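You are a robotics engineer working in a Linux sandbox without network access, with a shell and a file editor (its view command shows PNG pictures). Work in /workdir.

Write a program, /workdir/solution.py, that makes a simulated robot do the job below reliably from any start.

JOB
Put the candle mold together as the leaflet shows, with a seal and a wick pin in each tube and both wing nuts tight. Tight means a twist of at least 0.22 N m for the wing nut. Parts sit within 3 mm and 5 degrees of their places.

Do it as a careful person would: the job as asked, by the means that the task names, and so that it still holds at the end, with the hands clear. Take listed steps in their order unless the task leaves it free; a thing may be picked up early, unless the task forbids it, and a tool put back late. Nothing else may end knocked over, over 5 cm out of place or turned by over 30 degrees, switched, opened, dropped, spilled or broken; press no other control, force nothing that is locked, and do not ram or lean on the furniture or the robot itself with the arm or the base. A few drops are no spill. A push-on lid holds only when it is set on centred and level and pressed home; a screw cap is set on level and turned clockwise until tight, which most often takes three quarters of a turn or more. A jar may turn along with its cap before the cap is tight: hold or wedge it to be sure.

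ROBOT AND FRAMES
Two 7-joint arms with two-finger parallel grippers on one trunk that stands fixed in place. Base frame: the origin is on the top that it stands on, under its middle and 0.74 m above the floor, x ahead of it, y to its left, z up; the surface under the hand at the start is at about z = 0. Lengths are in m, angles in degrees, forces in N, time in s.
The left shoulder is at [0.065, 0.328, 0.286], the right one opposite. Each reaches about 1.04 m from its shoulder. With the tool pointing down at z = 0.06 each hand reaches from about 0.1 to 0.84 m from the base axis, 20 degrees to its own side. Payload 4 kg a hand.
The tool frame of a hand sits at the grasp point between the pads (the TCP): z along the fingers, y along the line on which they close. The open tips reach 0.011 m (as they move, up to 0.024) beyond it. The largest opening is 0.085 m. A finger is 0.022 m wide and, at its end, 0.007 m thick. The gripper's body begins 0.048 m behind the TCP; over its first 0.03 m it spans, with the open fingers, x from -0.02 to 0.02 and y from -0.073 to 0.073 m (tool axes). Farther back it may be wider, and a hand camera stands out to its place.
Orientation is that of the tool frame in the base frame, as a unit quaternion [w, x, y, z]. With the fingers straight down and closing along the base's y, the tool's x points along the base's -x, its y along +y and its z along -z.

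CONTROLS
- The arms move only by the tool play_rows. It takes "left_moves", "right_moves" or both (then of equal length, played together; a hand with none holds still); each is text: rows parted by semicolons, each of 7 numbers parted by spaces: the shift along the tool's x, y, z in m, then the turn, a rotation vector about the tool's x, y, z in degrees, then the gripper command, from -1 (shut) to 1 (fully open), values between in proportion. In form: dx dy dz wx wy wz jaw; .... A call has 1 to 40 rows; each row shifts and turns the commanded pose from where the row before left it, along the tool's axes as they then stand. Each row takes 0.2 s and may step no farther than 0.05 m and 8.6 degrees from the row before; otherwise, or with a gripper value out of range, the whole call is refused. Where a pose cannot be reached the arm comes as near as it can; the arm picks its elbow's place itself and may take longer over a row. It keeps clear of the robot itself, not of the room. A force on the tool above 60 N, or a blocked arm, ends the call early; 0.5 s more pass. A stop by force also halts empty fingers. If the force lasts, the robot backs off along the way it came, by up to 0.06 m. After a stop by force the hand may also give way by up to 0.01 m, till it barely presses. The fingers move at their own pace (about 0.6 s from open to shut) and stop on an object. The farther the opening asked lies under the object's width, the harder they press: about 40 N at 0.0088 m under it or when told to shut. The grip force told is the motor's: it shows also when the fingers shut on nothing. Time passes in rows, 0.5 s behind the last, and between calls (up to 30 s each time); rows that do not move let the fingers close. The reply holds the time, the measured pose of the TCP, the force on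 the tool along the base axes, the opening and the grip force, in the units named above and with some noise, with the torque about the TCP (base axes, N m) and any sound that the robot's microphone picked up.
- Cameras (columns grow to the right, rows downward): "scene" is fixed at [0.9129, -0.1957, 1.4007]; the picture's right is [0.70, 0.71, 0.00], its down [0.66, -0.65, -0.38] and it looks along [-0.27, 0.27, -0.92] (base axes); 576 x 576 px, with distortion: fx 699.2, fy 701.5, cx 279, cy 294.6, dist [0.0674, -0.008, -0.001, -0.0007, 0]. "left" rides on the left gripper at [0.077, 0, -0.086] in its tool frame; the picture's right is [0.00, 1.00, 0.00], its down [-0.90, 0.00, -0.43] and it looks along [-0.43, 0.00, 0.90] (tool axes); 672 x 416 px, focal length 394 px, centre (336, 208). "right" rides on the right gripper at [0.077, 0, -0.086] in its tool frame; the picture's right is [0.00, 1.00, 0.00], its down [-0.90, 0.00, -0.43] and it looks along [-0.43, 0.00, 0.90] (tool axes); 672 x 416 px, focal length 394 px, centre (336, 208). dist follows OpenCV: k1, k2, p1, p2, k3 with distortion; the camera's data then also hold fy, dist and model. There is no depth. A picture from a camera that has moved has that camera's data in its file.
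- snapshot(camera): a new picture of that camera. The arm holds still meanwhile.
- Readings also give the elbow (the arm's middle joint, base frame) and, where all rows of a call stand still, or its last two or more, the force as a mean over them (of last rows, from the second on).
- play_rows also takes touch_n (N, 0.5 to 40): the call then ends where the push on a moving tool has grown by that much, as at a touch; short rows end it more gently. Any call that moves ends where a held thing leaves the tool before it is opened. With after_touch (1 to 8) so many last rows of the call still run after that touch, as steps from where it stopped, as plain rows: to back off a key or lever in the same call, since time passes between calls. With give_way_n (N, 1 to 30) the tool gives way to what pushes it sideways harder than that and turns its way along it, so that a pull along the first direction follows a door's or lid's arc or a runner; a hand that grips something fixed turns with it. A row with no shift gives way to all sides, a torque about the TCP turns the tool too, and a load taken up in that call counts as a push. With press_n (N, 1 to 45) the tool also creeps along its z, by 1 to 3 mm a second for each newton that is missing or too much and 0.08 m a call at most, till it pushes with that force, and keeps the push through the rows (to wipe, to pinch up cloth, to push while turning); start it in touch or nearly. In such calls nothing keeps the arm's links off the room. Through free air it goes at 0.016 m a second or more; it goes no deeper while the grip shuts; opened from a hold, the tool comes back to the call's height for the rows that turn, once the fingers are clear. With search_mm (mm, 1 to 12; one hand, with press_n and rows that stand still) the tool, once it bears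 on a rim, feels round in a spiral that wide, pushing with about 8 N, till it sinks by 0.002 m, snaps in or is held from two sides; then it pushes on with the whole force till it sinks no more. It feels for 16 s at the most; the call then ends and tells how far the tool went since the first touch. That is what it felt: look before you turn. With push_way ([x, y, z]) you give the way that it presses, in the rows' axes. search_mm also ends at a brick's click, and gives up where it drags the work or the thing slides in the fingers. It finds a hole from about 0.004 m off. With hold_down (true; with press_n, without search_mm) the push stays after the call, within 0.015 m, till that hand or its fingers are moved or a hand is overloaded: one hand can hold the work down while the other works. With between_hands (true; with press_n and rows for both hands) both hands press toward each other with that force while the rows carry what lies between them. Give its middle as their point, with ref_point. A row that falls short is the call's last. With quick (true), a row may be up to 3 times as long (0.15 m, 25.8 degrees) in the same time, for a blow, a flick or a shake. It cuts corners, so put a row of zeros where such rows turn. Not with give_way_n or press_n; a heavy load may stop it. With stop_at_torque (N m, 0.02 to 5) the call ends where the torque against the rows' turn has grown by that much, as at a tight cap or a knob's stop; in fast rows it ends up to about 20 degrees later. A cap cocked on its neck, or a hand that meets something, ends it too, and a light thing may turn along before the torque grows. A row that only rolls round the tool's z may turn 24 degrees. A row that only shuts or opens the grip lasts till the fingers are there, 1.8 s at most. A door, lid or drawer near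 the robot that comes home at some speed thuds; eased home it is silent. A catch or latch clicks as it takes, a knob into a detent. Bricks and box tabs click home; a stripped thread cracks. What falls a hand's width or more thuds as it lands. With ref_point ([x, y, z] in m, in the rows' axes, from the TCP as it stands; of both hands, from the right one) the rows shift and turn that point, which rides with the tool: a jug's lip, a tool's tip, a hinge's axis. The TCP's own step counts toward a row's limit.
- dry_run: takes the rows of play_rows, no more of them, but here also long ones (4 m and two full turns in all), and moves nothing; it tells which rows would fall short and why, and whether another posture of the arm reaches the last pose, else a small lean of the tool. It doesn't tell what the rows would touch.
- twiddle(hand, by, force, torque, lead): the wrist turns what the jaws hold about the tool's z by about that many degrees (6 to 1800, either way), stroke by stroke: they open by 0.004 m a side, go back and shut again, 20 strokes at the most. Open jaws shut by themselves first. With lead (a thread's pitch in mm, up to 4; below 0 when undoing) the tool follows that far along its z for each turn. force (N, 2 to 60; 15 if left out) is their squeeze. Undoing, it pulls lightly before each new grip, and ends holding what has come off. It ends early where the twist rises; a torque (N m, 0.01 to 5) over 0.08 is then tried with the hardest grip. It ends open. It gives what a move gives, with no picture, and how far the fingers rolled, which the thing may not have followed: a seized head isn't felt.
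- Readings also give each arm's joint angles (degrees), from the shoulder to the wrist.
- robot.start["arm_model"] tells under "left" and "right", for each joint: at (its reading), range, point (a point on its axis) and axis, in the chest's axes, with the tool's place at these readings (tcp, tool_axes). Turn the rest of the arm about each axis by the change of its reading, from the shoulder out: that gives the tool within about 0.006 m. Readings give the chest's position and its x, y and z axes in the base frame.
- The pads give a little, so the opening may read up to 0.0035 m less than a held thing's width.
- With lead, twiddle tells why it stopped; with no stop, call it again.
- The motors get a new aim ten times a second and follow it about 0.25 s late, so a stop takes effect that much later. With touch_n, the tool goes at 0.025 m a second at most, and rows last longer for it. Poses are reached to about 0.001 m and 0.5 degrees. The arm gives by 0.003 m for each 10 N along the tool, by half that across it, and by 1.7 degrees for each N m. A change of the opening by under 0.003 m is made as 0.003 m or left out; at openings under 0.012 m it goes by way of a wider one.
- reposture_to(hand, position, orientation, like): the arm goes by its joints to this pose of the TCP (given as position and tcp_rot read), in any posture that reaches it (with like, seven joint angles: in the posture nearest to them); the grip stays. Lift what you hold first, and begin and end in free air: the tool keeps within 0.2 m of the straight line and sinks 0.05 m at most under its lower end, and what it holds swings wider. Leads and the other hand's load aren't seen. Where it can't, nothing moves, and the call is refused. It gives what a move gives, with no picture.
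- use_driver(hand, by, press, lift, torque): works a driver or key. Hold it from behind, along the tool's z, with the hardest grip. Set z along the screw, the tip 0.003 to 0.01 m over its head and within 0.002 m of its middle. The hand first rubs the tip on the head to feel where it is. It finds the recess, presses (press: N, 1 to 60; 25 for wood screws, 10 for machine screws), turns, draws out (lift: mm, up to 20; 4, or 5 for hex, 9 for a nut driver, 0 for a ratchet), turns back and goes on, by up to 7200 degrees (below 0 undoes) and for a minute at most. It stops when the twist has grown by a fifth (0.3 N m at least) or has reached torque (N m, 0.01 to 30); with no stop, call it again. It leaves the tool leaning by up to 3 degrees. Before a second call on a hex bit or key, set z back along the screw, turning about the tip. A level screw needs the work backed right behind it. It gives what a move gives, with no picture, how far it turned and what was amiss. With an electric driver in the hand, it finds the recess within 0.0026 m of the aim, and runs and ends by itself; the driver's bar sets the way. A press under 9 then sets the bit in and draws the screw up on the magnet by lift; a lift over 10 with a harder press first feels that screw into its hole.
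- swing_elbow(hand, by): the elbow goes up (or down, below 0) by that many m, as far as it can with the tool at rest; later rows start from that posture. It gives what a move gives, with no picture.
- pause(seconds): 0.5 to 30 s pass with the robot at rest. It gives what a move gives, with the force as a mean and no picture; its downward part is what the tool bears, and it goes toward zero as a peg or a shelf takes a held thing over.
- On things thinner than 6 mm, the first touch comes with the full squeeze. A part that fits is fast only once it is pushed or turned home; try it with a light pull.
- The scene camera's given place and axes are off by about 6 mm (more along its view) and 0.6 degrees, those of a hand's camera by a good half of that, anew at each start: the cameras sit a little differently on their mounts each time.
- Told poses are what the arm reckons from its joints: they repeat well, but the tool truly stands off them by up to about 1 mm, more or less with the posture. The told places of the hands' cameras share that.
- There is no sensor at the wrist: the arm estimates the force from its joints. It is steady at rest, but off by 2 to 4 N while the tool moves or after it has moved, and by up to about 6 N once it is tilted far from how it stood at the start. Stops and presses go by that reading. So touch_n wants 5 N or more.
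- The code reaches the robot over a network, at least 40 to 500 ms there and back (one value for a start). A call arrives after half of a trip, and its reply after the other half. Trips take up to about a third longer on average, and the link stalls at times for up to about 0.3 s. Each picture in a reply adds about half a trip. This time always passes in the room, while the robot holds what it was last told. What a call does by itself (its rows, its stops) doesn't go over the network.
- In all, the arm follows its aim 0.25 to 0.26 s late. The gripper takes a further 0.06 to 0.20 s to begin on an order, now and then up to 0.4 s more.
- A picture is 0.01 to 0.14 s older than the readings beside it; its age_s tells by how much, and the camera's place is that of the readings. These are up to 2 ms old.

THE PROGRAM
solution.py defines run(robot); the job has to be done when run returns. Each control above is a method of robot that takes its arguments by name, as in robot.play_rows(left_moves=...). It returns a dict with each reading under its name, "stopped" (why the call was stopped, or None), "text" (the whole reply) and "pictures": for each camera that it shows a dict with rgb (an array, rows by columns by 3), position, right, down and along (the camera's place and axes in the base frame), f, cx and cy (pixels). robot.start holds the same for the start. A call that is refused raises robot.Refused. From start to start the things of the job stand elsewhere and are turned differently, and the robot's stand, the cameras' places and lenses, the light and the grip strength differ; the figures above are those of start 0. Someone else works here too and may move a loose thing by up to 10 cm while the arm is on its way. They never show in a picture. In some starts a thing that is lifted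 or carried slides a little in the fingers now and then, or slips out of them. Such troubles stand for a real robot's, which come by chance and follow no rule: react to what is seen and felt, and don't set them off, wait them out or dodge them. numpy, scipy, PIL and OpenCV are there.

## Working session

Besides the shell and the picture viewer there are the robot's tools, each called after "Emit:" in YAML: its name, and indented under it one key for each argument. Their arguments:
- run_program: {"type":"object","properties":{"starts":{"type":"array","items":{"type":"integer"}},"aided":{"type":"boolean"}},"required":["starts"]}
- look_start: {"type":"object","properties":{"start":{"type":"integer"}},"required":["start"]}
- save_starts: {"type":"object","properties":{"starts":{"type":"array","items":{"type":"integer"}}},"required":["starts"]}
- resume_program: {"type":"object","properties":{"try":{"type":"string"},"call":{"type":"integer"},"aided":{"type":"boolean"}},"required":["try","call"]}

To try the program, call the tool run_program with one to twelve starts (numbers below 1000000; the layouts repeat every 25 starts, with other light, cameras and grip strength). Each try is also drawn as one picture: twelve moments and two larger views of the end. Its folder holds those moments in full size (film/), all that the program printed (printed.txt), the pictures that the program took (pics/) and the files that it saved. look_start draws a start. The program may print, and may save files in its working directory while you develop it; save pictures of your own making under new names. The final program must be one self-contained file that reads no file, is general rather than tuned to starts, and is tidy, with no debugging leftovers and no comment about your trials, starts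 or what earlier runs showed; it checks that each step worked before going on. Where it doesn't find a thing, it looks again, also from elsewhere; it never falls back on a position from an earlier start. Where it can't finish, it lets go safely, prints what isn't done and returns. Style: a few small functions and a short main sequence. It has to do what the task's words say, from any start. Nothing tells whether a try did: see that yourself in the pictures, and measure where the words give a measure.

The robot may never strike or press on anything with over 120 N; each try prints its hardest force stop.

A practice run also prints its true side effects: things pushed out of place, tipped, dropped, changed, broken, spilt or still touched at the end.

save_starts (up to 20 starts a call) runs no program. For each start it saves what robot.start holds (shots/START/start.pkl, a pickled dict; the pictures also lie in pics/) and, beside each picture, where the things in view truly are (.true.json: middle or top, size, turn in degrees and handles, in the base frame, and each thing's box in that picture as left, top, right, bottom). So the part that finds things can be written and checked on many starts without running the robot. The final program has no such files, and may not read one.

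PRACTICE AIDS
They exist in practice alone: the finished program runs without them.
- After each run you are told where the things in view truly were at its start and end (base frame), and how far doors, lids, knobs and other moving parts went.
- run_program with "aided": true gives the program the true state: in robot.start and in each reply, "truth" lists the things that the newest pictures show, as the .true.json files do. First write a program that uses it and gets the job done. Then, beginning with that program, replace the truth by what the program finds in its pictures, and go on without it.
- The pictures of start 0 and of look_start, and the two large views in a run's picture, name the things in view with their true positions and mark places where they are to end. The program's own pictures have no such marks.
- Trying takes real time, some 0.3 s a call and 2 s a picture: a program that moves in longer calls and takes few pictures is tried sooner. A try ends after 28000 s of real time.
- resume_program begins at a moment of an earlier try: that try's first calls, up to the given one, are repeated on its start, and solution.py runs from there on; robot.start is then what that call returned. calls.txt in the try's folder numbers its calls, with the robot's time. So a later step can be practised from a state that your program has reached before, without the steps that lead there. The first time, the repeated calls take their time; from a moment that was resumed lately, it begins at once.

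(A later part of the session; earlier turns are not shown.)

```bash
cd /workdir && cat src/e_arm.py src/f_bench.py
```

```text
# ---------------------------------------------------------------- room to move

CELL = 2 * MM
MARGINS = (2 * MM, 4 * MM, 8 * MM, 14 * MM, 24 * MM)
CEILING = 0.16
HEADROOM = 0.02


class Ground:
    """The heights of all things as seen from above, widened by each of MARGINS."""

    def __init__(self, solids):
        heights = np.zeros((850, 1000), np.float32)
        for solid in sorted(solids, key=lambda solid: solid[:, 2].max()):
            cv2.fillConvexPoly(heights, cv2.convexHull(self.cells(solid)[:, ::-1].copy()), float(solid[:, 2].max()))
        self.maps = []
        for more in np.diff(MARGINS, prepend=0):
            heights = cv2.dilate(heights, cv2.getStructuringElement(cv2.MORPH_ELLIPSE, (2 * round(more / CELL) + 1,) * 2))
            self.maps.append(heights)

    @staticmethod
    def cells(points):
        return np.clip((points[..., :2] + (0.4, 1.0)) / CELL + 0.5, 0, (849, 999)).astype(np.int32)

    def heights(self, points, level):
        cells = self.cells(points)
        return self.maps[level][cells[..., 0], cells[..., 1]]

    def clearance(self, points):
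        """The widest margin with which the points can come straight down to where they are; else 0."""
        free = 0.0
        for level, margin in enumerate(MARGINS):
            points = points[points[:, 2] < self.heights(points, -1)]
            if np.any(points[:, 2] < self.heights(points, level)):
                break
            free = margin
        return free

    def rise(self, points):
        """How far the points have to go up to travel safely."""
        return np.max(np.maximum(self.heights(points, -1), CEILING) + HEADROOM - points[:, 2])


# ---------------------------------------------------------------- an arm

OPEN = 0.085
STILL = np.zeros(6)


def balls(start, end, radius, count):
    """A row of balls (x, y, z, radius)."""
    return np.linspace([*start, radius], [*end, radius], count)


class Arm:
    """One arm with its gripper and camera."""

    def __init__(self, robot, side):
        self.robot, self.side = robot, side
        model = robot.start["arm_model"][side]
        joints = np.array([*model["point"], model["tcp"]]) + robot.start["chest position"]
        self.shoulder = np.append(joints[0, :2], joints[1, 2])
        self.upper, self.fore, self.hand = np.linalg.norm(np.diff(joints[1::2], axis=0), axis=1)
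        self.read(robot.start)
        picture = robot.start["pictures"][side]
        self.mount = inverse(self.pose) @ camera_frame(picture)
        self.tint = white_balance(picture)
        self.correction = np.eye(4)
        self.gap = OPEN
        self.load = self.grip = self.plan = None
        self.obstacles = balls(*MAST, 0.03, 30)
        self.mishaps = []

    def read(self, reply):
        axes = Rotation.from_quat(np.roll(reply[self.side + "_tcp_rot"], -1)).as_matrix()
        self.pose = pose(reply[self.side + "_position"], axes)
        self.opening = reply[self.side + "_gripper_width"]
        self.force = np.array(reply[self.side + "_wrist_force"])
        self.elbow = np.array(reply[self.side + "_elbow"])
        self.angles = reply[self.side + "_joint angles"]
        self.stopped = reply["stopped"]

    def text(self, rows):
        jaw = 2 * self.gap / OPEN - 1
        return {self.side + "_moves": ";".join(" ".join(f"{value:.6f}" for value in (*row, jaw)) for row in rows)}

    def play(self, rows, **options):
        """Plays the rows; without options, being stopped is trouble."""
        for first in range(0, len(rows), 40):
            self.read(self.robot.play_rows(**self.text(rows[first:first + 40]), **options))
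            if self.stopped and not options:
                raise Trouble(f"the {self.side} arm was stopped: {self.stopped}")
            if self.stopped:
                break

    def rows(self, goals, pace=0.045, swing=8.4):
        rows, here = [], self.pose
        for goal in goals:
            shift, roll = goal[:3, 3] - here[:3, 3], rotation_between(here, goal)
            count = int(max(np.linalg.norm(shift) / pace, np.linalg.norm(roll) / swing)) + 1
            for k in range(count):
                axes = here[:3, :3] @ Rotation.from_rotvec(roll * k / count, degrees=True).as_matrix()
                rows.append(np.append(shift @ axes, roll) / count)
            here = goal
        return rows

    def move(self, *goals, pace=0.045, **options):
        """Goes straight from pose to pose and comes to rest."""
        self.play(self.rows(goals, pace) + [STILL], **options)

    def is_at(self, goal, distance, degrees):
        return np.linalg.norm((self.pose - goal)[:3, 3]) < distance and twist(self.pose, goal) < degrees

    def settle(self, goal):
        """Goes to a pose in free air, as exactly as it can."""
        for _ in range(3):
            self.move(goal, pace=0.01)
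            if self.is_at(goal, 0.5 * MM, 0.3):
                break

    def feel(self, goal, force=8, pace=0.02):
        """Goes toward a pose until something is in the way; returns how far above it the tool stays."""
        self.move(goal, pace=pace, touch_n=force)
        return self.pose[2, 3] - goal[2, 3]

    def lower(self, goal):
        """Goes over a pose and gently down to it; nothing should be in the way."""
        over = shifted(goal, Z * max(self.pose[2, 3] - goal[2, 3], 0))
        if not self.is_at(over, 1.5 * MM, 1):
            self.move(over, pace=0.02)
        for _ in range(2 * self.is_at(over, 6 * MM, 3)):
            if self.feel(goal) < 2 * MM and self.is_at(goal, 5 * MM, 3):
                return
        self.mishaps.append(goal)
        raise Trouble(f"something is in the {self.side} hand's way")

    def lift(self, by):
        self.move(shifted(self.pose, Z * by), pace=0.015)

    def jaws(self, gap):
        self.gap = gap
        self.play([STILL])

    def look(self):
        picture = self.robot.snapshot(camera=self.side)["pictures"][self.side]
        view = View(picture, self.tint, self.correction)
        self.pose = view.told @ inverse(self.mount)
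        view.hide(finger_solids(self.opening), self.pose)
        return view

    def polar(self, frame):
        """A pose as radius, bearing and height about the shoulder, and the tool's two leans and its roll."""
        offset = frame[:3, 3] - self.shoulder
        local = turn(Z, -heading(offset)) @ pose(axes=frame[:3, :3])
        swing = aligning(-Z, local[:3, 2])
        return np.array([np.hypot(*offset[:2]), heading(offset), frame[2, 3],
                         *rotation_between(np.eye(4), swing)[:2], heading((inverse(swing) @ local)[:3, 0])])

    def from_polar(self, radius, bearing, height, sideways, inward, roll):
        swing = nudge([radius, 0, height, *np.radians([sideways, inward, 0])])
        return pose([*self.shoulder[:2], 0]) @ turn(Z, bearing) @ swing @ tool_pose((0, 0, 0), roll)

    def joints(self, frame):
        """The wrist, and the elbow at its highest, for this pose of the tool."""
        wrist = frame[:3, 3] - self.hand * frame[:3, 2]
        span, way = np.linalg.norm(wrist - self.shoulder), unit(wrist - self.shoulder)
        along = min((self.upper ** 2 - self.fore ** 2 + span ** 2) / (2 * span), self.upper)
        return wrist, self.shoulder + along * way + np.sqrt(self.upper ** 2 - along ** 2) * unit(Z - way * way[2])

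    def reaches(self, frame):
        wrist, elbow = self.joints(frame)
        across = unit(np.cross(wrist - self.shoulder, Z))
        elbow_ahead = (elbow - self.shoulder) @ np.cross(Z, across)
        if elbow_ahead < 0.03 or not 0.27 < np.linalg.norm(wrist - self.shoulder) < self.upper + self.fore - 0.012:
            return False
        hinge = np.cross(frame[:3, 2], unit(wrist - elbow))
        return (hinge @ across > 0.25 and angle_between(wrist - elbow, frame[:3, 2]) < 108
                and angle_between(hinge, frame[:3, 1]) < 155 and abs(self.polar(frame)[5]) < 150 and self.is_clear(frame))

    def body(self, frame):
        """Balls that cover the arm and the hand for this pose of the tool."""
        wrist, elbow = self.joints(frame)
        return np.vstack([balls(self.shoulder * (1, 1, 0), self.shoulder, 0.05, 8),
                          balls(self.shoulder, 0.75 * self.shoulder + 0.25 * elbow, 0.08, 3),
                          balls(self.shoulder, elbow, 0.06, 10), balls(elbow, wrist, 0.06, 8),
                          np.c_[carry(frame, HAND_BALLS[:, :3]), HAND_BALLS[:, 3]]])

    def is_clear(self, frame):
        body = self.body(frame)
        return np.all(cdist(body[:, :3], self.obstacles[:, :3]) > body[:, 3:] + self.obstacles[:, 3])

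    def dislike(self, frame):
        """How awkward a pose is; one that has led to trouble is worse."""
        troubles = sum(apart(frame[:3, 3], bad[:3, 3]) < 0.025 and twist(frame, bad) < 25 for bad in self.mishaps)
        return angle_between(frame[:3, 2], -Z) / 60 + abs(self.polar(frame)[5]) / 200 + 2 * troubles

    def links(self, frame):
        """Points along the underside of the upper arm and the forearm."""
        wrist, elbow = self.joints(frame)
        spine = np.vstack([np.linspace(self.shoulder, elbow, 15)[5:], np.linspace(elbow, wrist, 12)])
        across = 0.04 * unit(np.cross(wrist - self.shoulder, Z))
        return np.vstack([spine - 0.06 * Z, spine - 0.05 * Z + across, spine - 0.05 * Z - across])

    def cloud(self):
        """Points all over the hand and what it holds, in the tool frame."""
        if self.load is None:
            return hand_cloud(0.0, OPEN)
        return np.vstack([hand_cloud(0.0, OPEN), carry(self.grip, part_cloud(self.load.shape))])

    def arc(self, a, b):
        """Poses a row apart between two polar poses, without the first."""
        length = np.linalg.norm([a[0] - b[0], np.radians(a[1] - b[1]) * max(a[0], b[0]), a[2] - b[2]])
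        turning = np.linalg.norm([*(a - b)[3:5], a[1] + a[5] - b[1] - b[5]])
        return [self.from_polar(*c) for c in np.linspace(a, b, int(max(length / 0.042, turning / 7.8)) + 2)[1:]]

    def route(self, start, goal, ground, cloud):
        """Poses that lead up from the start, round the shoulder above all things, and to the goal or above it."""
        a, b = (self.polar(shifted(end, Z * max(ground.rise(carry(end, cloud)), 0))) for end in (start, goal))
        poses = self.arc(a, b)
        if not all(map(self.is_clear, poses)):
            c, d = (np.array([min(end[0], 0.52), np.clip(end[1], -65, 65), *end[2:]]) for end in (a, b))
            poses = self.arc(a, c) + self.arc(c, d) + self.arc(d, b)
        poses.insert(0, self.from_polar(*a))
        rises = np.pad([ground.rise(carry(frame, cloud)) for frame in poses], 1)
        return [shifted(frame, Z * max(*rises[k:k + 3], 0)) for k, frame in enumerate(poses)]

    def travel(self, goal, ground):
        """Goes to the goal or, where that lies low, to a safe height above it."""
        if abs(self.angles[2]) > 75 and self.load is None:
            self.unwind()
        poses = self.route(self.pose, goal, ground, self.cloud())
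        climb = [poses[0]] * 2 if poses[0][2, 3] > self.pose[2, 3] + 0.02 else []
        self.glide(climb + poses[1:])

    def glide(self, poses):
        """Goes through poses that lie close together; turning the tool lowers the elbow, so it stops to raise that."""
        while poses:
            sway = [abs(self.polar(frame) - self.polar(self.pose)) @ (0, 0, 0, 1 / 15, 0, 1 / 130) for frame in poses]
            count = next((k + 1 for k in range(len(poses)) if sway[k] > 1), len(poses))
            self.move(*poses[:count])
            self.raise_elbow()
            poses = poses[count:]

    def raise_elbow(self):
        if self.joints(self.pose)[1][2] - self.elbow[2] > 0.025:
            self.read(self.robot.swing_elbow(hand=self.side, by=0.3))

    def home(self):
        return self.from_polar(0.45, np.copysign(85, self.shoulder[1]), 0.42, 0, 0, 0)

    def unwind(self):
        """Goes up and home in the plain posture, with the elbow high."""
        self.move(shifted(self.pose, Z * max(0.4 - self.pose[2, 3], 0)))
        bearing = -abs(self.polar(self.home())[1])
        self.read(self.robot.reposture_to(hand=self.side, position=self.home()[:3, 3].tolist(),
                                          orientation=quaternion(self.home()), like=[bearing, 20, 0, 80, 0, 80, 0]))

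    def viewpoints(self, target, distance, ground, sideways=(0,)):
        """The safe poses from which the camera sees the target from this far, or a little farther."""
        found = []
        for leans in product(sideways, (20, 0, -20, -40), range(-120, 121, 30)):
            axes = self.from_polar(0, heading(target - self.shoulder), 0, *leans)
            camera = axes @ self.mount
            frame = shifted(axes, target - carry(camera, distance * Z))
            more = max(ground.rise(carry(frame, self.cloud())), 0) / max(-camera[2, 2], 0.1)
            frame = shifted(frame, -more * camera[:3, 2])
            sight = np.linspace(target, carry(frame, self.mount[:3, 3]), 12)[7:]
            if (camera[2, 2] < -0.72 and more < 0.13 and self.reaches(frame)
                    and ground.rise(carry(frame, self.cloud())) < MM
                    and ground.clearance(np.vstack([self.links(frame), sight])) == MARGINS[-1]):
                found.append(frame)
        return found if len(found) > 1 or len(sideways) > 1 else self.viewpoints(target, distance, ground, (0, -22, 22))

    def tour(self, targets, count, distance, ground):
        """Takes pictures that show the targets, and the room just above them, from as many sides as can be."""
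        aims = 0.8 * targets + 0.2 * targets.mean(axis=0)
        stops = [frame for aim in aims for frame in self.viewpoints(aim, distance, ground)]
        if not stops:
            return []
        cameras = np.array(stops) @ self.mount
        rays = np.vstack([targets, targets + 0.1 * Z]) - cameras[:, None, :3, 3]
        right, down, depth = np.moveaxis(rays @ cameras[:, :3, :3], -1, 0)
        rays /= np.linalg.norm(rays, axis=2, keepdims=True)
        worth = (abs(right) < 0.72 * depth) & (abs(down + 0.1 * depth) < 0.34 * depth)
        worth = worth * distance / np.maximum(depth, distance) * np.clip(-rays[..., 2] - 0.5, 0, 0.35)
        rolls, roll = np.array([self.polar(frame)[5] for frame in stops]), self.polar(self.pose)[5]
        chosen = []
        for _ in range(count):
            best = np.argmax(worth.sum(axis=1) / (1 + abs(rolls - roll) / 1000))
            chosen.append(best)
            novelty = 0.6 * np.minimum(np.linalg.norm(rays - rays[best], axis=2) / 0.7, 1) + 0.01
            worth = worth * np.where(worth[best] > 0, novelty, 1)
        views = []
        while chosen:
            here = self.polar(self.pose)
            nearest = min(chosen, key=lambda k: np.linalg.norm((self.polar(stops[k]) - here) * (200, 2, 0, 1, 1, 1)))
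            chosen.remove(nearest)
            self.travel(stops[nearest], ground)
            views.append(self.look())
        return views


# ---------------------------------------------------------------- what is where

@dataclass(eq=False)
class Part:
    shape: Shape
    frame: np.ndarray
    placed: bool = False

    @property
    def middle(self):
        return carry(self.frame, self.shape.middle)

    @property
    def solids(self):
        return [carry(self.frame, solid) for solid in self.shape.solids + self.shape.trim]


class Bench:
    """The two arms, the mold's base, the leaflet and the parts."""

    def __init__(self, robot):
        self.robot = robot
        self.arms = [Arm(robot, "left"), Arm(robot, "right")]
        for arm, other in (self.arms, self.arms[::-1]):
            arm.obstacles = np.vstack([arm.obstacles, other.body(other.home())])
        self.base = self.leaflet = None
        self.parts = []
        self.in_doubt = False

    def ground(self, without=None):
        solids = [lathe((52, 0), (52, 90), at=foot[:2] / MM) for foot in (MAST[0], *(arm.shoulder for arm in self.arms))]
        solids += [carry(self.base, solid) for solid in (BOARD, STOOLS, *BASE.solids, *FITTINGS)]
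        solids += [carry(self.leaflet, solid) for solid in LEAFLET]
        carried = [without] + [arm.load for arm in self.arms]
        return Ground(solids + [solid for part in self.parts if part not in carried for solid in part.solids])

    def floor(self, shape):
        """The height of what a thing of this shape may lie on, as a function of the place."""
        pans = [part.solids[0] for part in self.parts if part.shape is PAN and part.placed and shape is not PAN]
        return partial(Ground([carry(self.base, solid) for solid in (BOARD, *BASE.solids)] + pans).heights, level=0)

    def sockets(self):
        """Where the foot of a standing pin can be."""
        return [*carry(self.base, HOLDERS), *(part.frame[:3, 3] for part in self.having(SEAL, placed=True))]

    def having(self, shape, placed):
        return [part for part in self.parts if part.shape is shape and part.placed == placed]

    def place_of(self, part):
        """The place in the mold that the part is nearest to."""
        goals = [self.base @ pose(place) for place in PLACES[part.shape]]
        return min(goals, key=lambda goal: apart(goal[:3, 3], part.middle))

    def use(self, arm):
        """Takes the other arm out of this one's way."""
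        for other in self.arms:
            if other is not arm and np.linalg.norm((other.pose - other.home())[:3, 3]) > 0.02:
                other.travel(other.home(), self.ground())

    def tour(self, arm, targets, count, distance):
        self.use(arm)
        views = arm.tour(np.reshape(targets, (-1, 3)), count, distance, self.ground())
        for view in views:
            view.hide(LEAFLET, self.leaflet)
        return views

    def close_views(self, target, first=None):
        """Two pictures of a place from near by, taken by this arm if it can."""
        for arm, distance in product(sorted(self.arms, key=lambda arm: arm is not first), (0.24, 0.32)):
            if arm.viewpoints(target, distance, self.ground()):
                return self.tour(arm, target, 2, distance)
        raise Trouble("no camera gets near enough")

    def find_board(self):
        """Finds the board and the leaflet roughly, with the scene camera."""
        for _ in range(3):
            picture = self.robot.snapshot(camera="scene")["pictures"]["scene"]
            view = View(picture, white_balance(picture))
            boards = sweep([view], BOARD_MARKS, pose([0.5, 0, 0.009]), (0.4, 0.5), 0.008, np.arange(0, 360, 3))
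            if boards and boards[0][0] > 1.5:
                self.base = boards[0][1]
                facing = pose([*self.base[:2, 3], 0]) @ turn(Z, heading(view.eye - self.base[:3, 3]) + 90)
                self.leaflet = sweep([view], LEAFLET_MARKS, facing, (0.45, 0.45), 0.007, np.arange(-110, 111, 3))[0][1]
                self.arms.sort(key=lambda arm: apart(arm.shoulder, self.base[:3, 3]))
                return
        raise Trouble("the board with the mold's base is not to be seen")

    def calibrate(self, arm, views):
        """Finds how the arm's camera truly sits; returns the pose of the base as this arm then sees it."""
        def seen_in(view):
            return lambda n: view.frame @ inverse(view.frame @ nudge(n[:6])) @ self.base @ nudge([*n[6:9], 0, 0, n[9]])

        spread = [0.004] * 3 + [0.006] * 3 + [0.01, 0.01, 0.0005, 0.02]
        numbers, share = adjust([(view, BASE, seen_in(view)) for view in views], spread, 12)
        if share < 0.5:
            raise Trouble(f"the {arm.side} camera does not show the mold's base")
        arm.correction = arm.correction @ nudge(numbers[:6])
        for view in views:
            view.frame = view.told @ arm.correction
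        return self.base @ nudge([*numbers[6:9], 0, 0, numbers[9]])

    def move_base(self, base):
        """Takes note of the base's pose; what is fitted to it goes along."""
        for part in self.parts:
            if part.placed:
                part.frame = base @ inverse(self.base) @ part.frame
        self.base = base

    def hide_fitted(self, view):
        """Hides the tubes and the pan that stand on the base, so that what shows of it can be judged alone."""
        for part in self.having(TUBE, placed=True) + self.having(PAN, placed=True):
            view.hide(part.solids, np.eye(4), margin=1)
        return view

    def get_bearings(self):
        """Finds the base exactly, calibrates both hand cameras on it and finds the parts."""
        self.find_board()
        (near, far), rough = self.arms, self.base
        far_views, views = (self.tour(arm, carry(self.base, 0.012 * Z), 5, 0.32) for arm in (far, near))
        for _, base in sweep(views, BOARD_MARKS, self.base, (0.05, 0.05), 0.004, np.arange(-6, 7))[:1]:
            self.base = base
        self.base = self.calibrate(near, views)
        self.leaflet = self.base @ inverse(rough) @ self.leaflet
        views += self.overview(near, 1.0)
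        self.base = self.calibrate(near, views)
        self.calibrate(far, far_views)
        self.survey(views)

    def look_again(self):
        """Finds the loose parts anew, and the base, which may have been shifted."""
        views = self.overview(self.arms[0], 1.0)
        self.survey(views)
        base, share = locate([*map(self.hide_fitted, views)], BASE, self.base, (5, 5, 0), (0, 0, 2), 10)
        if share > 0.4:
            self.move_base(base)
        self.in_doubt = False

    def overview(self, arm, size):
        return self.tour(arm, carry(self.base, patch((-470, 470), (-250, 160), 10, 9, 4) * size), 14, 0.41 * size)

    def survey(self, views):
        """Finds all loose parts; while any is missing, it looks from more sides and farther out."""
        for arm, size in ((self.arms[1], 1.0), (self.arms[0], 1.3), (self.arms[1], 1.3), (None, 0)):
            self.recognise(views)
            if len(self.parts) == sum(KIT.values()) or arm is None:
                return
            views = views + self.overview(arm, size)

    def recognise(self, views):
        self.parts = [part for part in self.parts if part.placed]
        centre = self.base @ pose([0, -0.04, 0])
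        for shape, count in KIT.items():
            known = self.having(shape, placed=True)
            if len(known) < count:
                for frame in sightings(views, shape, centre, (0.64, 0.38), self.floor(shape), self.sockets()):
                    part = Part(shape, frame)
                    if len(known) < count and all(np.linalg.norm(part.middle - other.middle) > 0.022 for other in known):
                        known.append(part)
                        self.parts.append(part)

    def inspect(self, part, views, tilt=10):
        """Brings a part's pose up to date."""
        shape, floor, sockets = part.shape, self.floor(part.shape), self.sockets()
        guesses = [part.frame]
        if len(views) > 1:
            guesses += sightings(views, shape, pose([*part.middle[:2], 0]), (0.035, 0.035), floor, sockets)[:1]
        frame, share = first_good([refit(views, shape, guess, floor, sockets, tilt) for guess in guesses])
        if share < SEEN:
            raise Trouble(f"the {part.shape.name} is not where it was")
        part.frame = frame
```

```bash
cd /workdir && cat src/g_plan.py
```

```text
# ---------------------------------------------------------------- choosing how to take a part

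@dataclass(eq=False)
class Hold:
    """The pads close on a width, less squeeze, at a height on an axis that lies at one of depths behind their tips (mm)."""
    height: float
    depths: tuple
    width: float
    squeeze: float = 6
    spins: tuple = (90,)
    leans: tuple = (0, 165)
    slides: tuple = (0, 4, -4, 7, -7)
    axis: np.ndarray = field(default_factory=pose)
    rough: bool = False

    def grip(self, spin, lean, slide, depth):
        """A pose of the tool in the part's frame; slide is how far off the pads' middle the spot lies."""
        tool = self.axis @ tool_pose(Z * self.height * MM, spin, lean)
        return tool @ pose([slide * MM, 0, depth * MM - tip_reach(self.width * MM)])

    def grips(self):
        """Lists (cost, grip), the plainest first."""
        leans = [lean for lean in np.arange(-165, 166, 7.5) if self.leans[0] <= abs(lean) <= self.leans[1]]
        choices = product(self.spins, leans, self.slides, self.depths)
        return sorted(((abs(lean) / 15 + abs(slide) / 4.5 + 1.5 * self.depths.index(depth),
                        self.grip(spin, lean, slide, depth)) for spin, lean, slide, depth in choices), key=lambda item: item[0])

    def has(self, opening):
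        """Whether this opening of the shut fingers tells that they hold the part."""
        less, more = (13, 16) if self.rough else (4.5, max(3, 0.18 * self.width))
        return max(self.width - less, 2) < opening / MM < self.width + more


HOLDS = {SEAL: Hold(10.8, (3.8, 2), 34.6, 3.6), PIN: Hold(127.8, (7.3, 5, 3), 12.8), TUBE: Hold(87.5, (12.5, 7), 40),
         PAN: Hold(8.5, (6.5, 4.3), 54, 10, spins=(0,), leans=(0, 30)), WASHER: Hold(1.75, (4, 1.05), 24, leans=(0, 30)),
         NUT: Hold(17, (4.8, 2.6), 3.5, spins=(0,), leans=(0, 0))}
WING_TIPS = Hold(16.5, (11, 5), 36, leans=(0, 45))
FINGER_TIPS = Hold(17.5, (0,), 0, leans=(0, 30))
STANDING = {SEAL: (0, 40, 60), PIN: (), TUBE: (0,), PAN: (0,), WASHER: (0,), NUT: (0,)}
LYING = {PIN: 88, TUBE: 90, NUT: 97}


def under(nut, height):
    """A level frame, given in the nut's, on the ground under a point of its axis and with y along the wings."""
    spot = [*carry(nut.frame, Z * height * MM)[:2], lowest(NUT, nut.frame)]
    return inverse(nut.frame) @ pose(spot) @ turn(Z, heading(nut.frame[:3, 0]) + 90)


def across_wings(nut, aslant=True):
    """The hold on a nut's wing tips; held aslant, a lying nut can be tipped up."""
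    if not is_lying(nut.frame):
        return WING_TIPS
    leans, slides = ((15, 30), (6.5, -6.5)) if aslant else ((0, 45), (0, 4, -4, 7, -7))
    return Hold(4, (1.3, -0.5), 36, spins=(0, 180), leans=leans, slides=slides, axis=under(nut, 16.5))


def rough_holds(nut):
    """Holds along a lying nut's axis and corner to corner, good enough to shift it."""
    return [Hold(7, (6.2, 3.7, 1.2, -1.8, -3.8), width, 15, spins=spins, leans=(0, 45), axis=under(nut, 11), rough=True)
            for width, spins in ((22, (90, 270, 75, 105, 255, 285)), (34, (45, 135, 225, 315)))]


@dataclass
class Stance:
    """A part's pose, the opening with which the fingers come or go there, and how easy that is."""
    ease: float
    frame: np.ndarray
    gap: float


@dataclass
class Plan:
    ease: float
    arm: Arm
    part: Part
    hold: Hold
    grip: np.ndarray
    start: Stance
    end: Stance


def alike(shape, frame):
    """The poses in which the shape looks just as it does in this one."""
    frames = [frame @ turn(Z, spin) for spin in range(0, 360, 180 if shape in (PAN, NUT) else 15)]
    return frames + [frame @ pose(2 * shape.middle) @ turn(X, 180) for frame in frames if shape in (TUBE, WASHER)]


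def stances(arm, frames, hold, grip, ground, play=-0.4 * MM):
    """Yields a stance for each of the frames at which the hand has room, when raised by play."""
    for frame in frames:
        tool = shifted(frame @ grip, Z * play)
        if tool[2, 2] > -0.48 or not arm.reaches(tool):
            continue
        for extra, cost in ((16, 0), (8, 1.5)):
            gap = (hold.width + extra) * MM
            room = ground.clearance(np.vstack([carry(tool, hand_cloud(hold.width * MM, gap)), arm.links(tool)]))
            if room and arm.reaches(shifted(tool, Z * max(CEILING + HEADROOM - frame[2, 3], 0.03))):
                yield Stance(np.log2(min(room / MM, 14)) - cost - arm.dislike(tool), frame, gap)
                break


def easiest(options):
    return max(filter(None, options), key=lambda option: option.ease, default=None)


def best_plan(bench, part, hold, ends=None):
    """The easiest way to take a part and to let it go at one of ends(arm, grip, ground); None if there is none."""
    ground, best = bench.ground(without=part), None
    for (cost, grip), (rank, arm) in product(hold.grips(), enumerate(bench.arms)):
        cost, bar = cost + 2 * rank, best.ease if best else -np.inf
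        start = 7 - cost > bar and easiest(stances(arm, alike(part.shape, part.frame), hold, grip, ground))
        if start and start.ease + 3.5 - cost > bar:
            end = easiest(ends(arm, grip, ground)) if ends else start
            if end and start.ease + end.ease - cost > bar:
                best = Plan(start.ease + end.ease - cost, arm, part, hold, grip, start, end)
    return best


def plan_seating(bench, part, goal):
    """A plan that takes the part straight to its place."""
    hold = HOLDS[part.shape]
    frames = [frame for frame in alike(part.shape, goal) if frame[2, 2] > 0]
    play = (7 if part.shape is WASHER else 2.5) * MM
    return best_plan(bench, part, hold, lambda arm, grip, ground: stances(arm, frames, hold, grip, ground, play))


def free_spots(bench, part):
    """Roomy spots on the board, the best first."""
    ground, spots = bench.ground(without=part), carry(bench.base, patch((-350, 350), (-135, 75), 0, 29, 8))
    around = lathe((0, 1), (13, 1), (26, 1), (40, 35), (50, 35), steps=16)
    spots = [spot for spot in spots if ground.clearance(spot + around) and apart(spot, part.middle) > 0.03]
    return sorted(spots, key=lambda spot: apart(spot, bench.base[:3, 3]) - 10 * ground.clearance(spot + around)
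                  - 10 * ground.clearance(spot + lathe((80, 50))))[:30]


def tipped(shape, frame, tilt):
    """The pose of a lying shape after it has been tipped to this tilt and set down over the origin."""
    axis = frame[:3, 2]
    frame = turn(np.cross(axis, Z), angle_between(axis, Z) - tilt) @ pose(axes=frame[:3, :3]) @ pose(-shape.middle)
    return shifted(frame, -Z * lowest(shape, frame))


def on_free_spots(bench, part, rests, step=30):
    """Lists (cost, pose) for these poses over the origin, moved to the free spots and turned in steps."""
    ground, cloud = bench.ground(without=part), part_cloud(part.shape)
    choices = product(enumerate(free_spots(bench, part)), enumerate(rests), range(0, 360, step))
    poses = [(rank / 12 + k / 2, pose(spot) @ turn(Z, degrees) @ rest) for (rank, spot), (k, rest), degrees in choices]
    return [(cost, frame) for cost, frame in poses if ground.clearance(carry(frame, cloud) + MM * Z) > 0.005]


def plan_shifting(bench, part, hold, poses):
    """A plan that sets the part down in one of these (cost, pose)."""
    def ends(arm, grip, ground):
        best = -np.inf
        for cost, frame in sorted(poses, key=lambda item: item[0]):
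            if best < 3 - cost:
                for stance in stances(arm, alike(part.shape, frame), hold, grip, ground, 1.5 * MM):
                    best = max(best, stance.ease - cost)
                    yield Stance(stance.ease - cost, stance.frame, stance.gap)

    return best_plan(bench, part, hold, ends)


def plan_standing(bench, part):
    """A plan that stands the part up, or tips it up so far that it settles on its foot."""
    shape = part.shape
    hold = across_wings(part) if shape is NUT else HOLDS[shape]
    if shape is NUT and is_lying(part.frame):
        rests = [tipped(NUT, part.frame, tilt) for tilt in (30, 37)]
    else:
        rests = [resting(shape, tilt) for tilt in STANDING[shape] if tilt < angle_between(part.frame[:3, 2], Z) + 1]
    step = 360 if len(rests) == 1 and shape not in (PAN, NUT) else 30
    return plan_shifting(bench, part, hold, on_free_spots(bench, part, rests, step))


def against_board(bench, seal):
    """Lists (cost, pose) for a seal on its side, where the board's edge keeps it from falling on its top."""
    ground, cloud = bench.ground(without=seal), part_cloud(SEAL)
    poses = [bench.base @ pose(spot) @ turn(Z, 180 * (spot[1] < 0)) @ resting(SEAL, 103)
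             for spot in patch((-360, 360), (-179, 119), -9, 25, 2)]
    return [(0, frame) for frame in poses if ground.clearance(carry(frame, cloud) + 10 * MM * Z) > 0.01]


def plan_laying(bench, part):
    """A plan that lays the part where there is room to take it aslant."""
    shape, ground, poses = part.shape, bench.ground(without=part), []
    if shape is SEAL:
        return (plan_shifting(bench, part, HOLDS[SEAL], against_board(bench, part)) or
                plan_shifting(bench, part, HOLDS[SEAL], on_free_spots(bench, part, [resting(SEAL, 180)], 360)))
    if shape is NUT and is_lying(part.frame):
        rests = [tipped(NUT, part.frame, tilt) for tilt in (LYING[NUT], angle_between(part.frame[:3, 2], Z))]
        holds, later = [across_wings(part, aslant=False), *rough_holds(part)], WING_TIPS
    elif shape in (PIN, TUBE):
        rests, holds, later = [resting(shape, LYING[shape])], [HOLDS[shape]], HOLDS[shape]
    else:
        return None
    for cost, frame in on_free_spots(bench, part, rests):
        spot = pose([*carry(frame, shape.middle)[:2], lowest(shape, frame)])
        flat = spot @ turn(Z, heading(frame[:3, 2]) + 90) @ resting(shape, LYING[shape])
        handy = easiest(stance for side in (-1, 1) for stance in stances(
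            bench.arms[0], [flat, flat @ turn(Z, 180)], later, later.grip(90, 52.5 * side, -7 * side, 0), ground, 8 * MM))
        if handy:
            poses.append((cost + 3 - handy.ease, frame))
    return next(filter(None, (plan_shifting(bench, part, hold, poses) for hold in holds)), None)
```

```bash
cd /workdir && cat src/h_steps.py
```

```text
# ---------------------------------------------------------------- handling a part

@dataclass(frozen=True)
class Way:
    """How a part goes in (mm over its place): where to look, where it meets its guide, where it counts as in."""
    look: float
    guide: float
    home: float


WAYS = {SEAL: Way(28, 5, 3.8), PIN: Way(32, 17.5, 4), TUBE: Way(36, 14.5, 4), PAN: Way(39, 16, 4),
        WASHER: Way(52, 12.5, 8.5), NUT: Way(40, 8.5, 11)}
PROBES = MM * np.array([(0, 0, 0), (0, 0, 0), (2, 0, 0), (-2, 0, 0), (0, 2, 0), (0, -2, 0), (4, 0, 0), (-4, 0, 0)])


def skim_floor(arm, width):
    """Feels for the ground just below, and stays where the tips will graze it once they are shut to this width."""
    start, stretch = arm.pose, tip_reach(width) - tip_reach(arm.opening)
    above = arm.feel(shifted(start, -Z * (stretch + 6 * MM)), force=6, pace=0.001)
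    arm.move(shifted(start, Z * max(above - 7.5 * MM, -3.5 * MM)), pace=0.005)


def grasp(bench, plan):
    """Comes down to the part, looks once more from close by and shuts the fingers on it."""
    arm, part = plan.arm, plan.part
    bench.use(arm)
    part.frame, arm.gap = plan.start.frame, plan.start.gap
    arm.travel(shifted(part.frame @ plan.grip, 0.035 * Z), bench.ground())
    arm.lower(shifted(part.frame @ plan.grip, 0.035 * Z))
    if not part.placed:
        bench.inspect(part, [arm.look()], tilt=3)
    tool = part.frame @ plan.grip
    arm.lower(tool)
    if carry(part.frame @ plan.hold.axis, Z * plan.hold.height * MM)[2] < bench.floor(part.shape)(part.middle) + 8.5 * MM:
        skim_floor(arm, plan.hold.width * MM)
    arm.jaws(max(plan.hold.width - plan.hold.squeeze, 0) * MM)
    if not plan.hold.has(arm.opening):
        arm.mishaps.append(tool)
        raise Trouble(f"the fingers did not get hold of the {part.shape.name}")
    arm.load, arm.grip, arm.plan = part, inverse(arm.pose) @ part.frame, plan


def check_load(arm):
    """Measures how the part sits in the fingers; returns the picture, with the part hidden.

    Of a pin or a nut so little shows that only a slide downward can be told, and a nut may not stand out at all.
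    """
    view, shape = arm.look(), arm.load.shape
    level, sideways = turn(Z, heading(arm.pose[:3, 1]) + 90), {PIN: 0.1, NUT: 0.6}.get(shape, 1.5)
    slips = [((sideways, 0.7, 1.5), 0.3, 6), ((sideways, 0.7, 6), 0.3, 22)]
    slips += [((4, 0.7, 4), (0.3, 8, 0.3), 22)] * (shape not in (PIN, NUT))
    frame, share = first_good([locate([view], shape, arm.pose @ arm.grip, *slip, level) for slip in slips])
    if share > SEEN:
        arm.grip = inverse(arm.pose) @ frame
    elif shape is not NUT or not arm.plan.hold.has(arm.opening):
        raise Trouble(f"the {shape.name} is not in the fingers as it was")
    view.hide(shape.solids + shape.trim, arm.pose @ arm.grip)
    return view


def bring(bench, arm, frame):
    """Lifts the part and carries it to a safe height over this pose."""
    arm.lift(0.04)
    arm.travel(frame @ inverse(arm.grip), bench.ground())


def let_go(arm, gap):
    """Opens the fingers and draws them up, clear of the part."""
    part = arm.load
    part.frame, arm.load = arm.pose @ arm.grip, None
    arm.jaws(gap)
    arm.lift(0.04)


def set_down(arm, stance):
    """Sets the held part down in about this stance."""
    tool = stance.frame @ inverse(arm.grip)
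    arm.lower(shifted(tool, 0.012 * Z))
    arm.feel(shifted(tool, -MM * Z), force=6, pace=0.002)
    let_go(arm, stance.gap)


def offset_of_mold(bench, view, shape, goal):
    """How far the place for a part lies from where it was thought, by a landmark in the picture."""
    if shape is PAN:
        return np.zeros(3)
    if shape is PIN:
        mark, frame = SEAL, pose(goal[:3, 3])
    elif shape in STUDS:
        mark, frame = STUDS[shape], pose([*goal[:2, 3], bench.base[2, 3]])
    else:
        mark, frame, view = BASE, bench.base, bench.hide_fitted(view)
    starts = [frame] + [shifted(frame, aside) for aside in lathe((2, 0), steps=6)]
    found, share = first_good([locate([view], mark, start, (1.5, 1.5, 0), 0, 5) for start in starts])
    return (found - frame)[:3, 3] * (share > 0.45)


def insert(bench, arm, goal):
    """Lowers the held part into its place; where it catches, it looks again and tries a little aside."""
    shape, way = arm.load.shape, WAYS[arm.load.shape]
    for probe in PROBES:
        arm.lower(shifted(goal @ inverse(arm.grip), way.look * MM * Z))
        offset = offset_of_mold(bench, check_load(arm), shape, goal)
        tool = shifted(goal @ inverse(arm.grip), offset + arm.pose[:3, :3] @ probe)
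        arm.settle(shifted(tool, (way.guide + 8) * MM * Z))
        sunk = arm.feel(shifted(tool, -2 * MM * Z), force=6, pace=0.0015) < (way.home + 2) * MM
        if sunk and (shape is not NUT or start_thread(arm)):
            return
        arm.move(shifted(tool, way.look * MM * Z), pace=0.01)
    raise Trouble(f"the {shape.name} does not go into its place")


def slip_over_pin(bench, arm, goal):
    """Lowers a tube's mouth past the head of its wick pin, halfway to where that leans."""
    heads = [carry(pin.frame, Z * PIN.height) - goal[:3, 3] for pin in bench.having(PIN, placed=True)]
    arm.lower(shifted(goal @ inverse(arm.grip), min(heads, key=np.linalg.norm) * (0.5, 0.5, 0.85)))


def is_home(shape, frame, goal):
    return (apart(frame[:3, 3], goal[:3, 3]) < 3 * MM and abs(frame[2, 3] - goal[2, 3]) < WAYS[shape].home * MM
            and (shape is PIN or angle_between(frame[:3, 2], Z) < 5))


def sits(views, part, goal):
    """Whether the pictures show the part in this place; if so, it counts as placed."""
    frame = fit_in_place(views, part.shape, goal)
    if frame is not None and is_home(part.shape, frame, goal):
        part.frame, part.placed = frame, True
        return True
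    return False


def confirm(bench, part, goal, arm=None):
    """Makes sure that the part sits in its place: at a glance from where the arm stands, else from two sides."""
    top = carry(goal, Z * part.shape.height)
    if not (arm and sits([arm.look()], part, goal) or sits(bench.close_views(top), part, goal)):
        raise Trouble(f"the {part.shape.name} is not to be seen in its place")


def plan_touching(bench, part, hold):
    plan = best_plan(bench, part, hold)
    if plan is None:
        raise Trouble(f"no hand gets at the {part.shape.name}")
    bench.use(plan.arm)
    return plan


def rub(arm, radius):
    """Presses down while circling about where the tool stands."""
    circles = [shifted(arm.pose, carry(turn(Z, 30 * k), X * radius * min(k / 8, 1, (32 - k) / 8))) for k in range(1, 33)]
    arm.play(arm.rows(circles) + [STILL] * 3, press_n=12, push_way=(-Z @ arm.pose[:3, :3]).tolist())


def press_home(bench, seal):
    """Works a seal down into its cup with the shut finger tips."""
    seal.frame = bench.place_of(seal)
    plan = plan_touching(bench, seal, FINGER_TIPS)
    arm, tool = plan.arm, plan.start.frame @ plan.grip
    arm.gap = 0.0
    arm.travel(tool, bench.ground())
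    arm.lower(shifted(tool, 0.02 * Z))
    for radius in (3, 4.5):
        arm.move(shifted(tool, 0.008 * Z))
        arm.feel(shifted(tool, -0.01 * Z), pace=0.002)
        rub(arm, radius * MM)
        height = carry(arm.pose, hand_cloud(0.0))[:, 2].min() - seal.frame[2, 3] - SEAL.height
        if height < 0:
            break
    arm.lift(0.045)
    arm.jaws(0.05)
    if height > MM:
        raise Trouble("the seal does not go home")
    confirm(bench, seal, seal.frame, arm)


def straighten(bench, pin):
    """Pushes a leaning pin's head just past upright, which levers its foot to the middle of the seal."""
    upright, arm = bench.place_of(pin), None
    for _ in range(4):
        confirm(bench, pin, upright, arm)
        lean = carry(pin.frame, Z * PIN.height) - carry(upright, Z * PIN.height)
        tools = [tool_pose(carry(upright, Z * (PIN.height + 0.017)), heading(lean) + side) for side in (-90, 90)]
        options = [(arm, tool) for arm in bench.arms for tool in sorted(tools, key=lambda tool: abs(arm.polar(tool)[5]))
                   if arm.reaches(tool)]
        if np.linalg.norm(lean) < 4.8 * MM or not options:
            return
        (arm, tool), play = options[0], 4 * MM
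        bench.use(arm)
        arm.gap = HOLDS[PIN].width * MM + 2 * play
        arm.travel(shifted(tool, lean), bench.ground())
        arm.lower(shifted(tool, lean))
        arm.move(shifted(tool, -unit(lean) * (play + 3 * MM)), pace=0.002)
        arm.lift(0.035)


# ---------------------------------------------------------------- the wing nuts

PITCH = 1.25 * MM
TIGHT = 0.4


def rolls(degrees, step, sink=0.0):
    count = int(np.ceil(abs(degrees) / step))
    return [np.array([0, 0, sink, 0, 0, degrees]) / count] * count


def roll_back(arm, quarters):
    for _ in range(quarters):
        arm.play(rolls(-90, 23) + [STILL])
        arm.raise_elbow()


def start_thread(arm):
    """Turns the nut onto its stud under a light push, and tells by a light pull whether the thread took."""
    start = arm.pose
    arm.play(rolls(270, 15) + [STILL], press_n=4)
    turned_on = pose([*start[:2, 3], arm.pose[2, 3]], arm.pose[:3, :3])
    rise = arm.feel(shifted(turned_on, 0.012 * Z), force=10, pace=0.001) + 0.012
    if arm.stopped and rise < 4 * MM:
        arm.move(turned_on)
        return True
    roll_back(arm, round((arm.polar(start)[5] - arm.polar(arm.pose)[5]) / 90))
    return False


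def stroke(arm, centre, most=180):
    """Turns the nut on as far as the wrist goes, after a new grip where need be; centre sinks with it."""
    if arm.polar(arm.pose)[5] < -45:
        arm.jaws(0.043)
        roll_back(arm, 2)
        arm.move(pose(centre, (aligning(arm.pose[:3, 2], -Z) @ arm.pose)[:3, :3]))
        arm.jaws(0.0)
    if not HOLDS[NUT].has(arm.opening):
        raise Trouble("the fingers lost the wing nut")
    before = arm.polar(arm.pose)[5]
    degrees = min(before + 115, 180, most)
    arm.play(rolls(degrees, 8, PITCH * degrees / 360) + [STILL], stop_at_torque=TIGHT)
    degrees = before - arm.polar(arm.pose)[5]
    centre[2] -= PITCH * degrees / 360
    return degrees


def resists(arm):
    """Whether the nut has stopped the wrist or pried the fingers apart; either takes more twist than is asked for."""
    return "torque" in (arm.stopped or "") or arm.opening > 7 * MM


def run_down(arm):
    """Turns a started nut down until it nearly meets its washer."""
    centre, left = arm.pose[:3, 3].copy(), 5 * 360
    while left > 10:
        left -= stroke(arm, centre, left)
        if arm.stopped or resists(arm):
            break


def screw_tight(arm):
    """Turns the held nut until it twice resists with a firm twist."""
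    centre = arm.pose[:3, 3].copy()
    for _ in range(24):
        stroke(arm, centre)
        if resists(arm):
            arm.play(rolls(20, 3) + [STILL], stop_at_torque=TIGHT)
            if resists(arm):
                return
    raise Trouble("the wing nut does not get tight")


def tighten(bench, nut):
    """Screws a nut tight and makes sure that it has come all the way down."""
    goal = bench.place_of(nut)
    confirm(bench, nut, goal)
    plan = plan_touching(bench, nut, HOLDS[NUT])
    grasp(bench, plan)
    screw_tight(plan.arm)
    let_go(plan.arm, max(plan.end.gap, plan.arm.opening + 0.01))
    confirm(bench, nut, goal)
    if nut.frame[2, 3] > goal[2, 3] + 3.5 * MM:
        raise Trouble("the wing nut is not down on its washer")


# ---------------------------------------------------------------- the job

def choose(bench, parts, goal):
    """A plan for one of the parts, and whether it leads straight to the goal."""
    for detour, planner in enumerate((partial(plan_seating, goal=goal), plan_standing, plan_laying)):
        plan = easiest(planner(bench, part) for part in parts)
        if plan:
            return plan, not detour
    raise Trouble("no loose part of this kind is in sight and within reach")


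def take(bench, parts, goal):
    """Takes one of the parts so that it can go to the goal, after setting it down in a better pose where need be."""
    plan, _ = choose(bench, parts, goal)
    part, shape = plan.part, plan.part.shape
    for _ in range(5):
        bench.inspect(part, bench.close_views(carry(part.frame, shape.solids[0].mean(axis=0)), plan.arm))
        plan, direct = choose(bench, [part], goal)
        grasp(bench, plan)
        if direct:
            return plan
        bring(bench, plan.arm, plan.end.frame)
        set_down(plan.arm, plan.end)
        part.frame = at_rest(shape, part.frame, bench.floor(shape))
    raise Trouble(f"the {shape.name} does not come to lie so that it can be fitted")


def seat(bench, plan):
    """Takes the held part to its place and leaves it there."""
    arm, shape, goal = plan.arm, plan.part.shape, plan.end.frame
    if shape is NUT:
        goal = turned(goal, Z, 140 - arm.polar(goal @ plan.grip)[5], goal[:3, 3])
    bring(bench, arm, goal)
    check_load(arm)
    if shape is TUBE:
        slip_over_pin(bench, arm, goal)
    insert(bench, arm, goal)
    if shape is NUT:
        run_down(arm)
    let_go(arm, plan.end.gap)


def take_stock(bench, shape, place):
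    """Looks at everything anew; a part that has got to this place counts as placed unless it sits askew."""
    goal = bench.base @ pose(place)
    frame = fit_in_place(bench.close_views(carry(goal, Z * shape.height)), shape, goal)
    there = [] if frame is None else [Part(shape, frame, placed=True)]
    bench.parts = [part for part in bench.parts if part.placed] + there
    bench.look_again()
    for part in there:
        part.frame, part.placed = frame, is_home(shape, frame, bench.base @ pose(place))
    return any(part.placed for part in there)


def install(bench, shape, place):
    """Brings one part of this shape to a place in the mold; one that lies on that place goes first."""
    if bench.in_doubt and take_stock(bench, shape, place):
        return
    goal, loose = bench.base @ pose(place), bench.having(shape, placed=False)
    plan = take(bench, [part for part in loose if apart(part.middle, goal[:3, 3]) < 0.025] or loose, goal)
    seat(bench, plan)
    confirm(bench, plan.part, goal, plan.arm)


def back_off(bench):
    """Frees the hands after trouble: a loose part that is still held goes back where it came from."""
    for arm in bench.arms:
        with suppress(Trouble):
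            arm.jaws(max(arm.gap - 4 * MM, 0.0) if arm.load else arm.gap)
            if arm.load and not arm.load.placed and arm.plan.hold.has(arm.opening):
                bring(bench, arm, arm.plan.start.frame)
                set_down(arm, arm.plan.start)
        arm.load = None
        with suppress(Trouble):
            arm.jaws(max(arm.gap, min(arm.opening + 0.01, OPEN)))
            arm.lift(np.clip(bench.ground().rise(carry(arm.pose, arm.cloud())), 0, 0.04))
    bench.in_doubt = True


def persist(step, bench, *things):
    """Tries a step again and again, with free hands each time."""
    for tries_left in reversed(range(8)):
        try:
            return step(bench, *things)
        except (Trouble, bench.robot.Refused) as trouble:
            back_off(bench)
            if not tries_left:
                raise
            print(f"Trying again: {trouble}.")


def assemble(bench):
    """The leaflet's steps: each kind of part goes in, then its after-care follows."""
    after_care = {SEAL: [(press_home, SEAL)], TUBE: [(straighten, PIN)], NUT: [(tighten, NUT)] * 2 + [(straighten, PIN)]}
    for shape, places in PLACES.items():
        for place in places:
            persist(install, bench, shape, place)
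        for step, kind in after_care.get(shape, ()):
            for part in bench.having(kind, placed=True):
                persist(step, bench, part)


def run(robot):
    bench = Bench(robot)
    try:
        for arm in bench.arms:
            arm.unwind()
        bench.get_bearings()
        assemble(bench)
        print("The mold is together and both wing nuts are tight.")
    except (Trouble, robot.Refused) as trouble:
        missing = {shape.name: count - len(bench.having(shape, placed=True)) for shape, count in KIT.items()}
        print(f"Not finished: {trouble}.", *(f"Not fitted: {count} x {name}." for name, count in missing.items() if count))
    if bench.base is not None:
        with suppress(Trouble, robot.Refused):
            bench.use(None)
```

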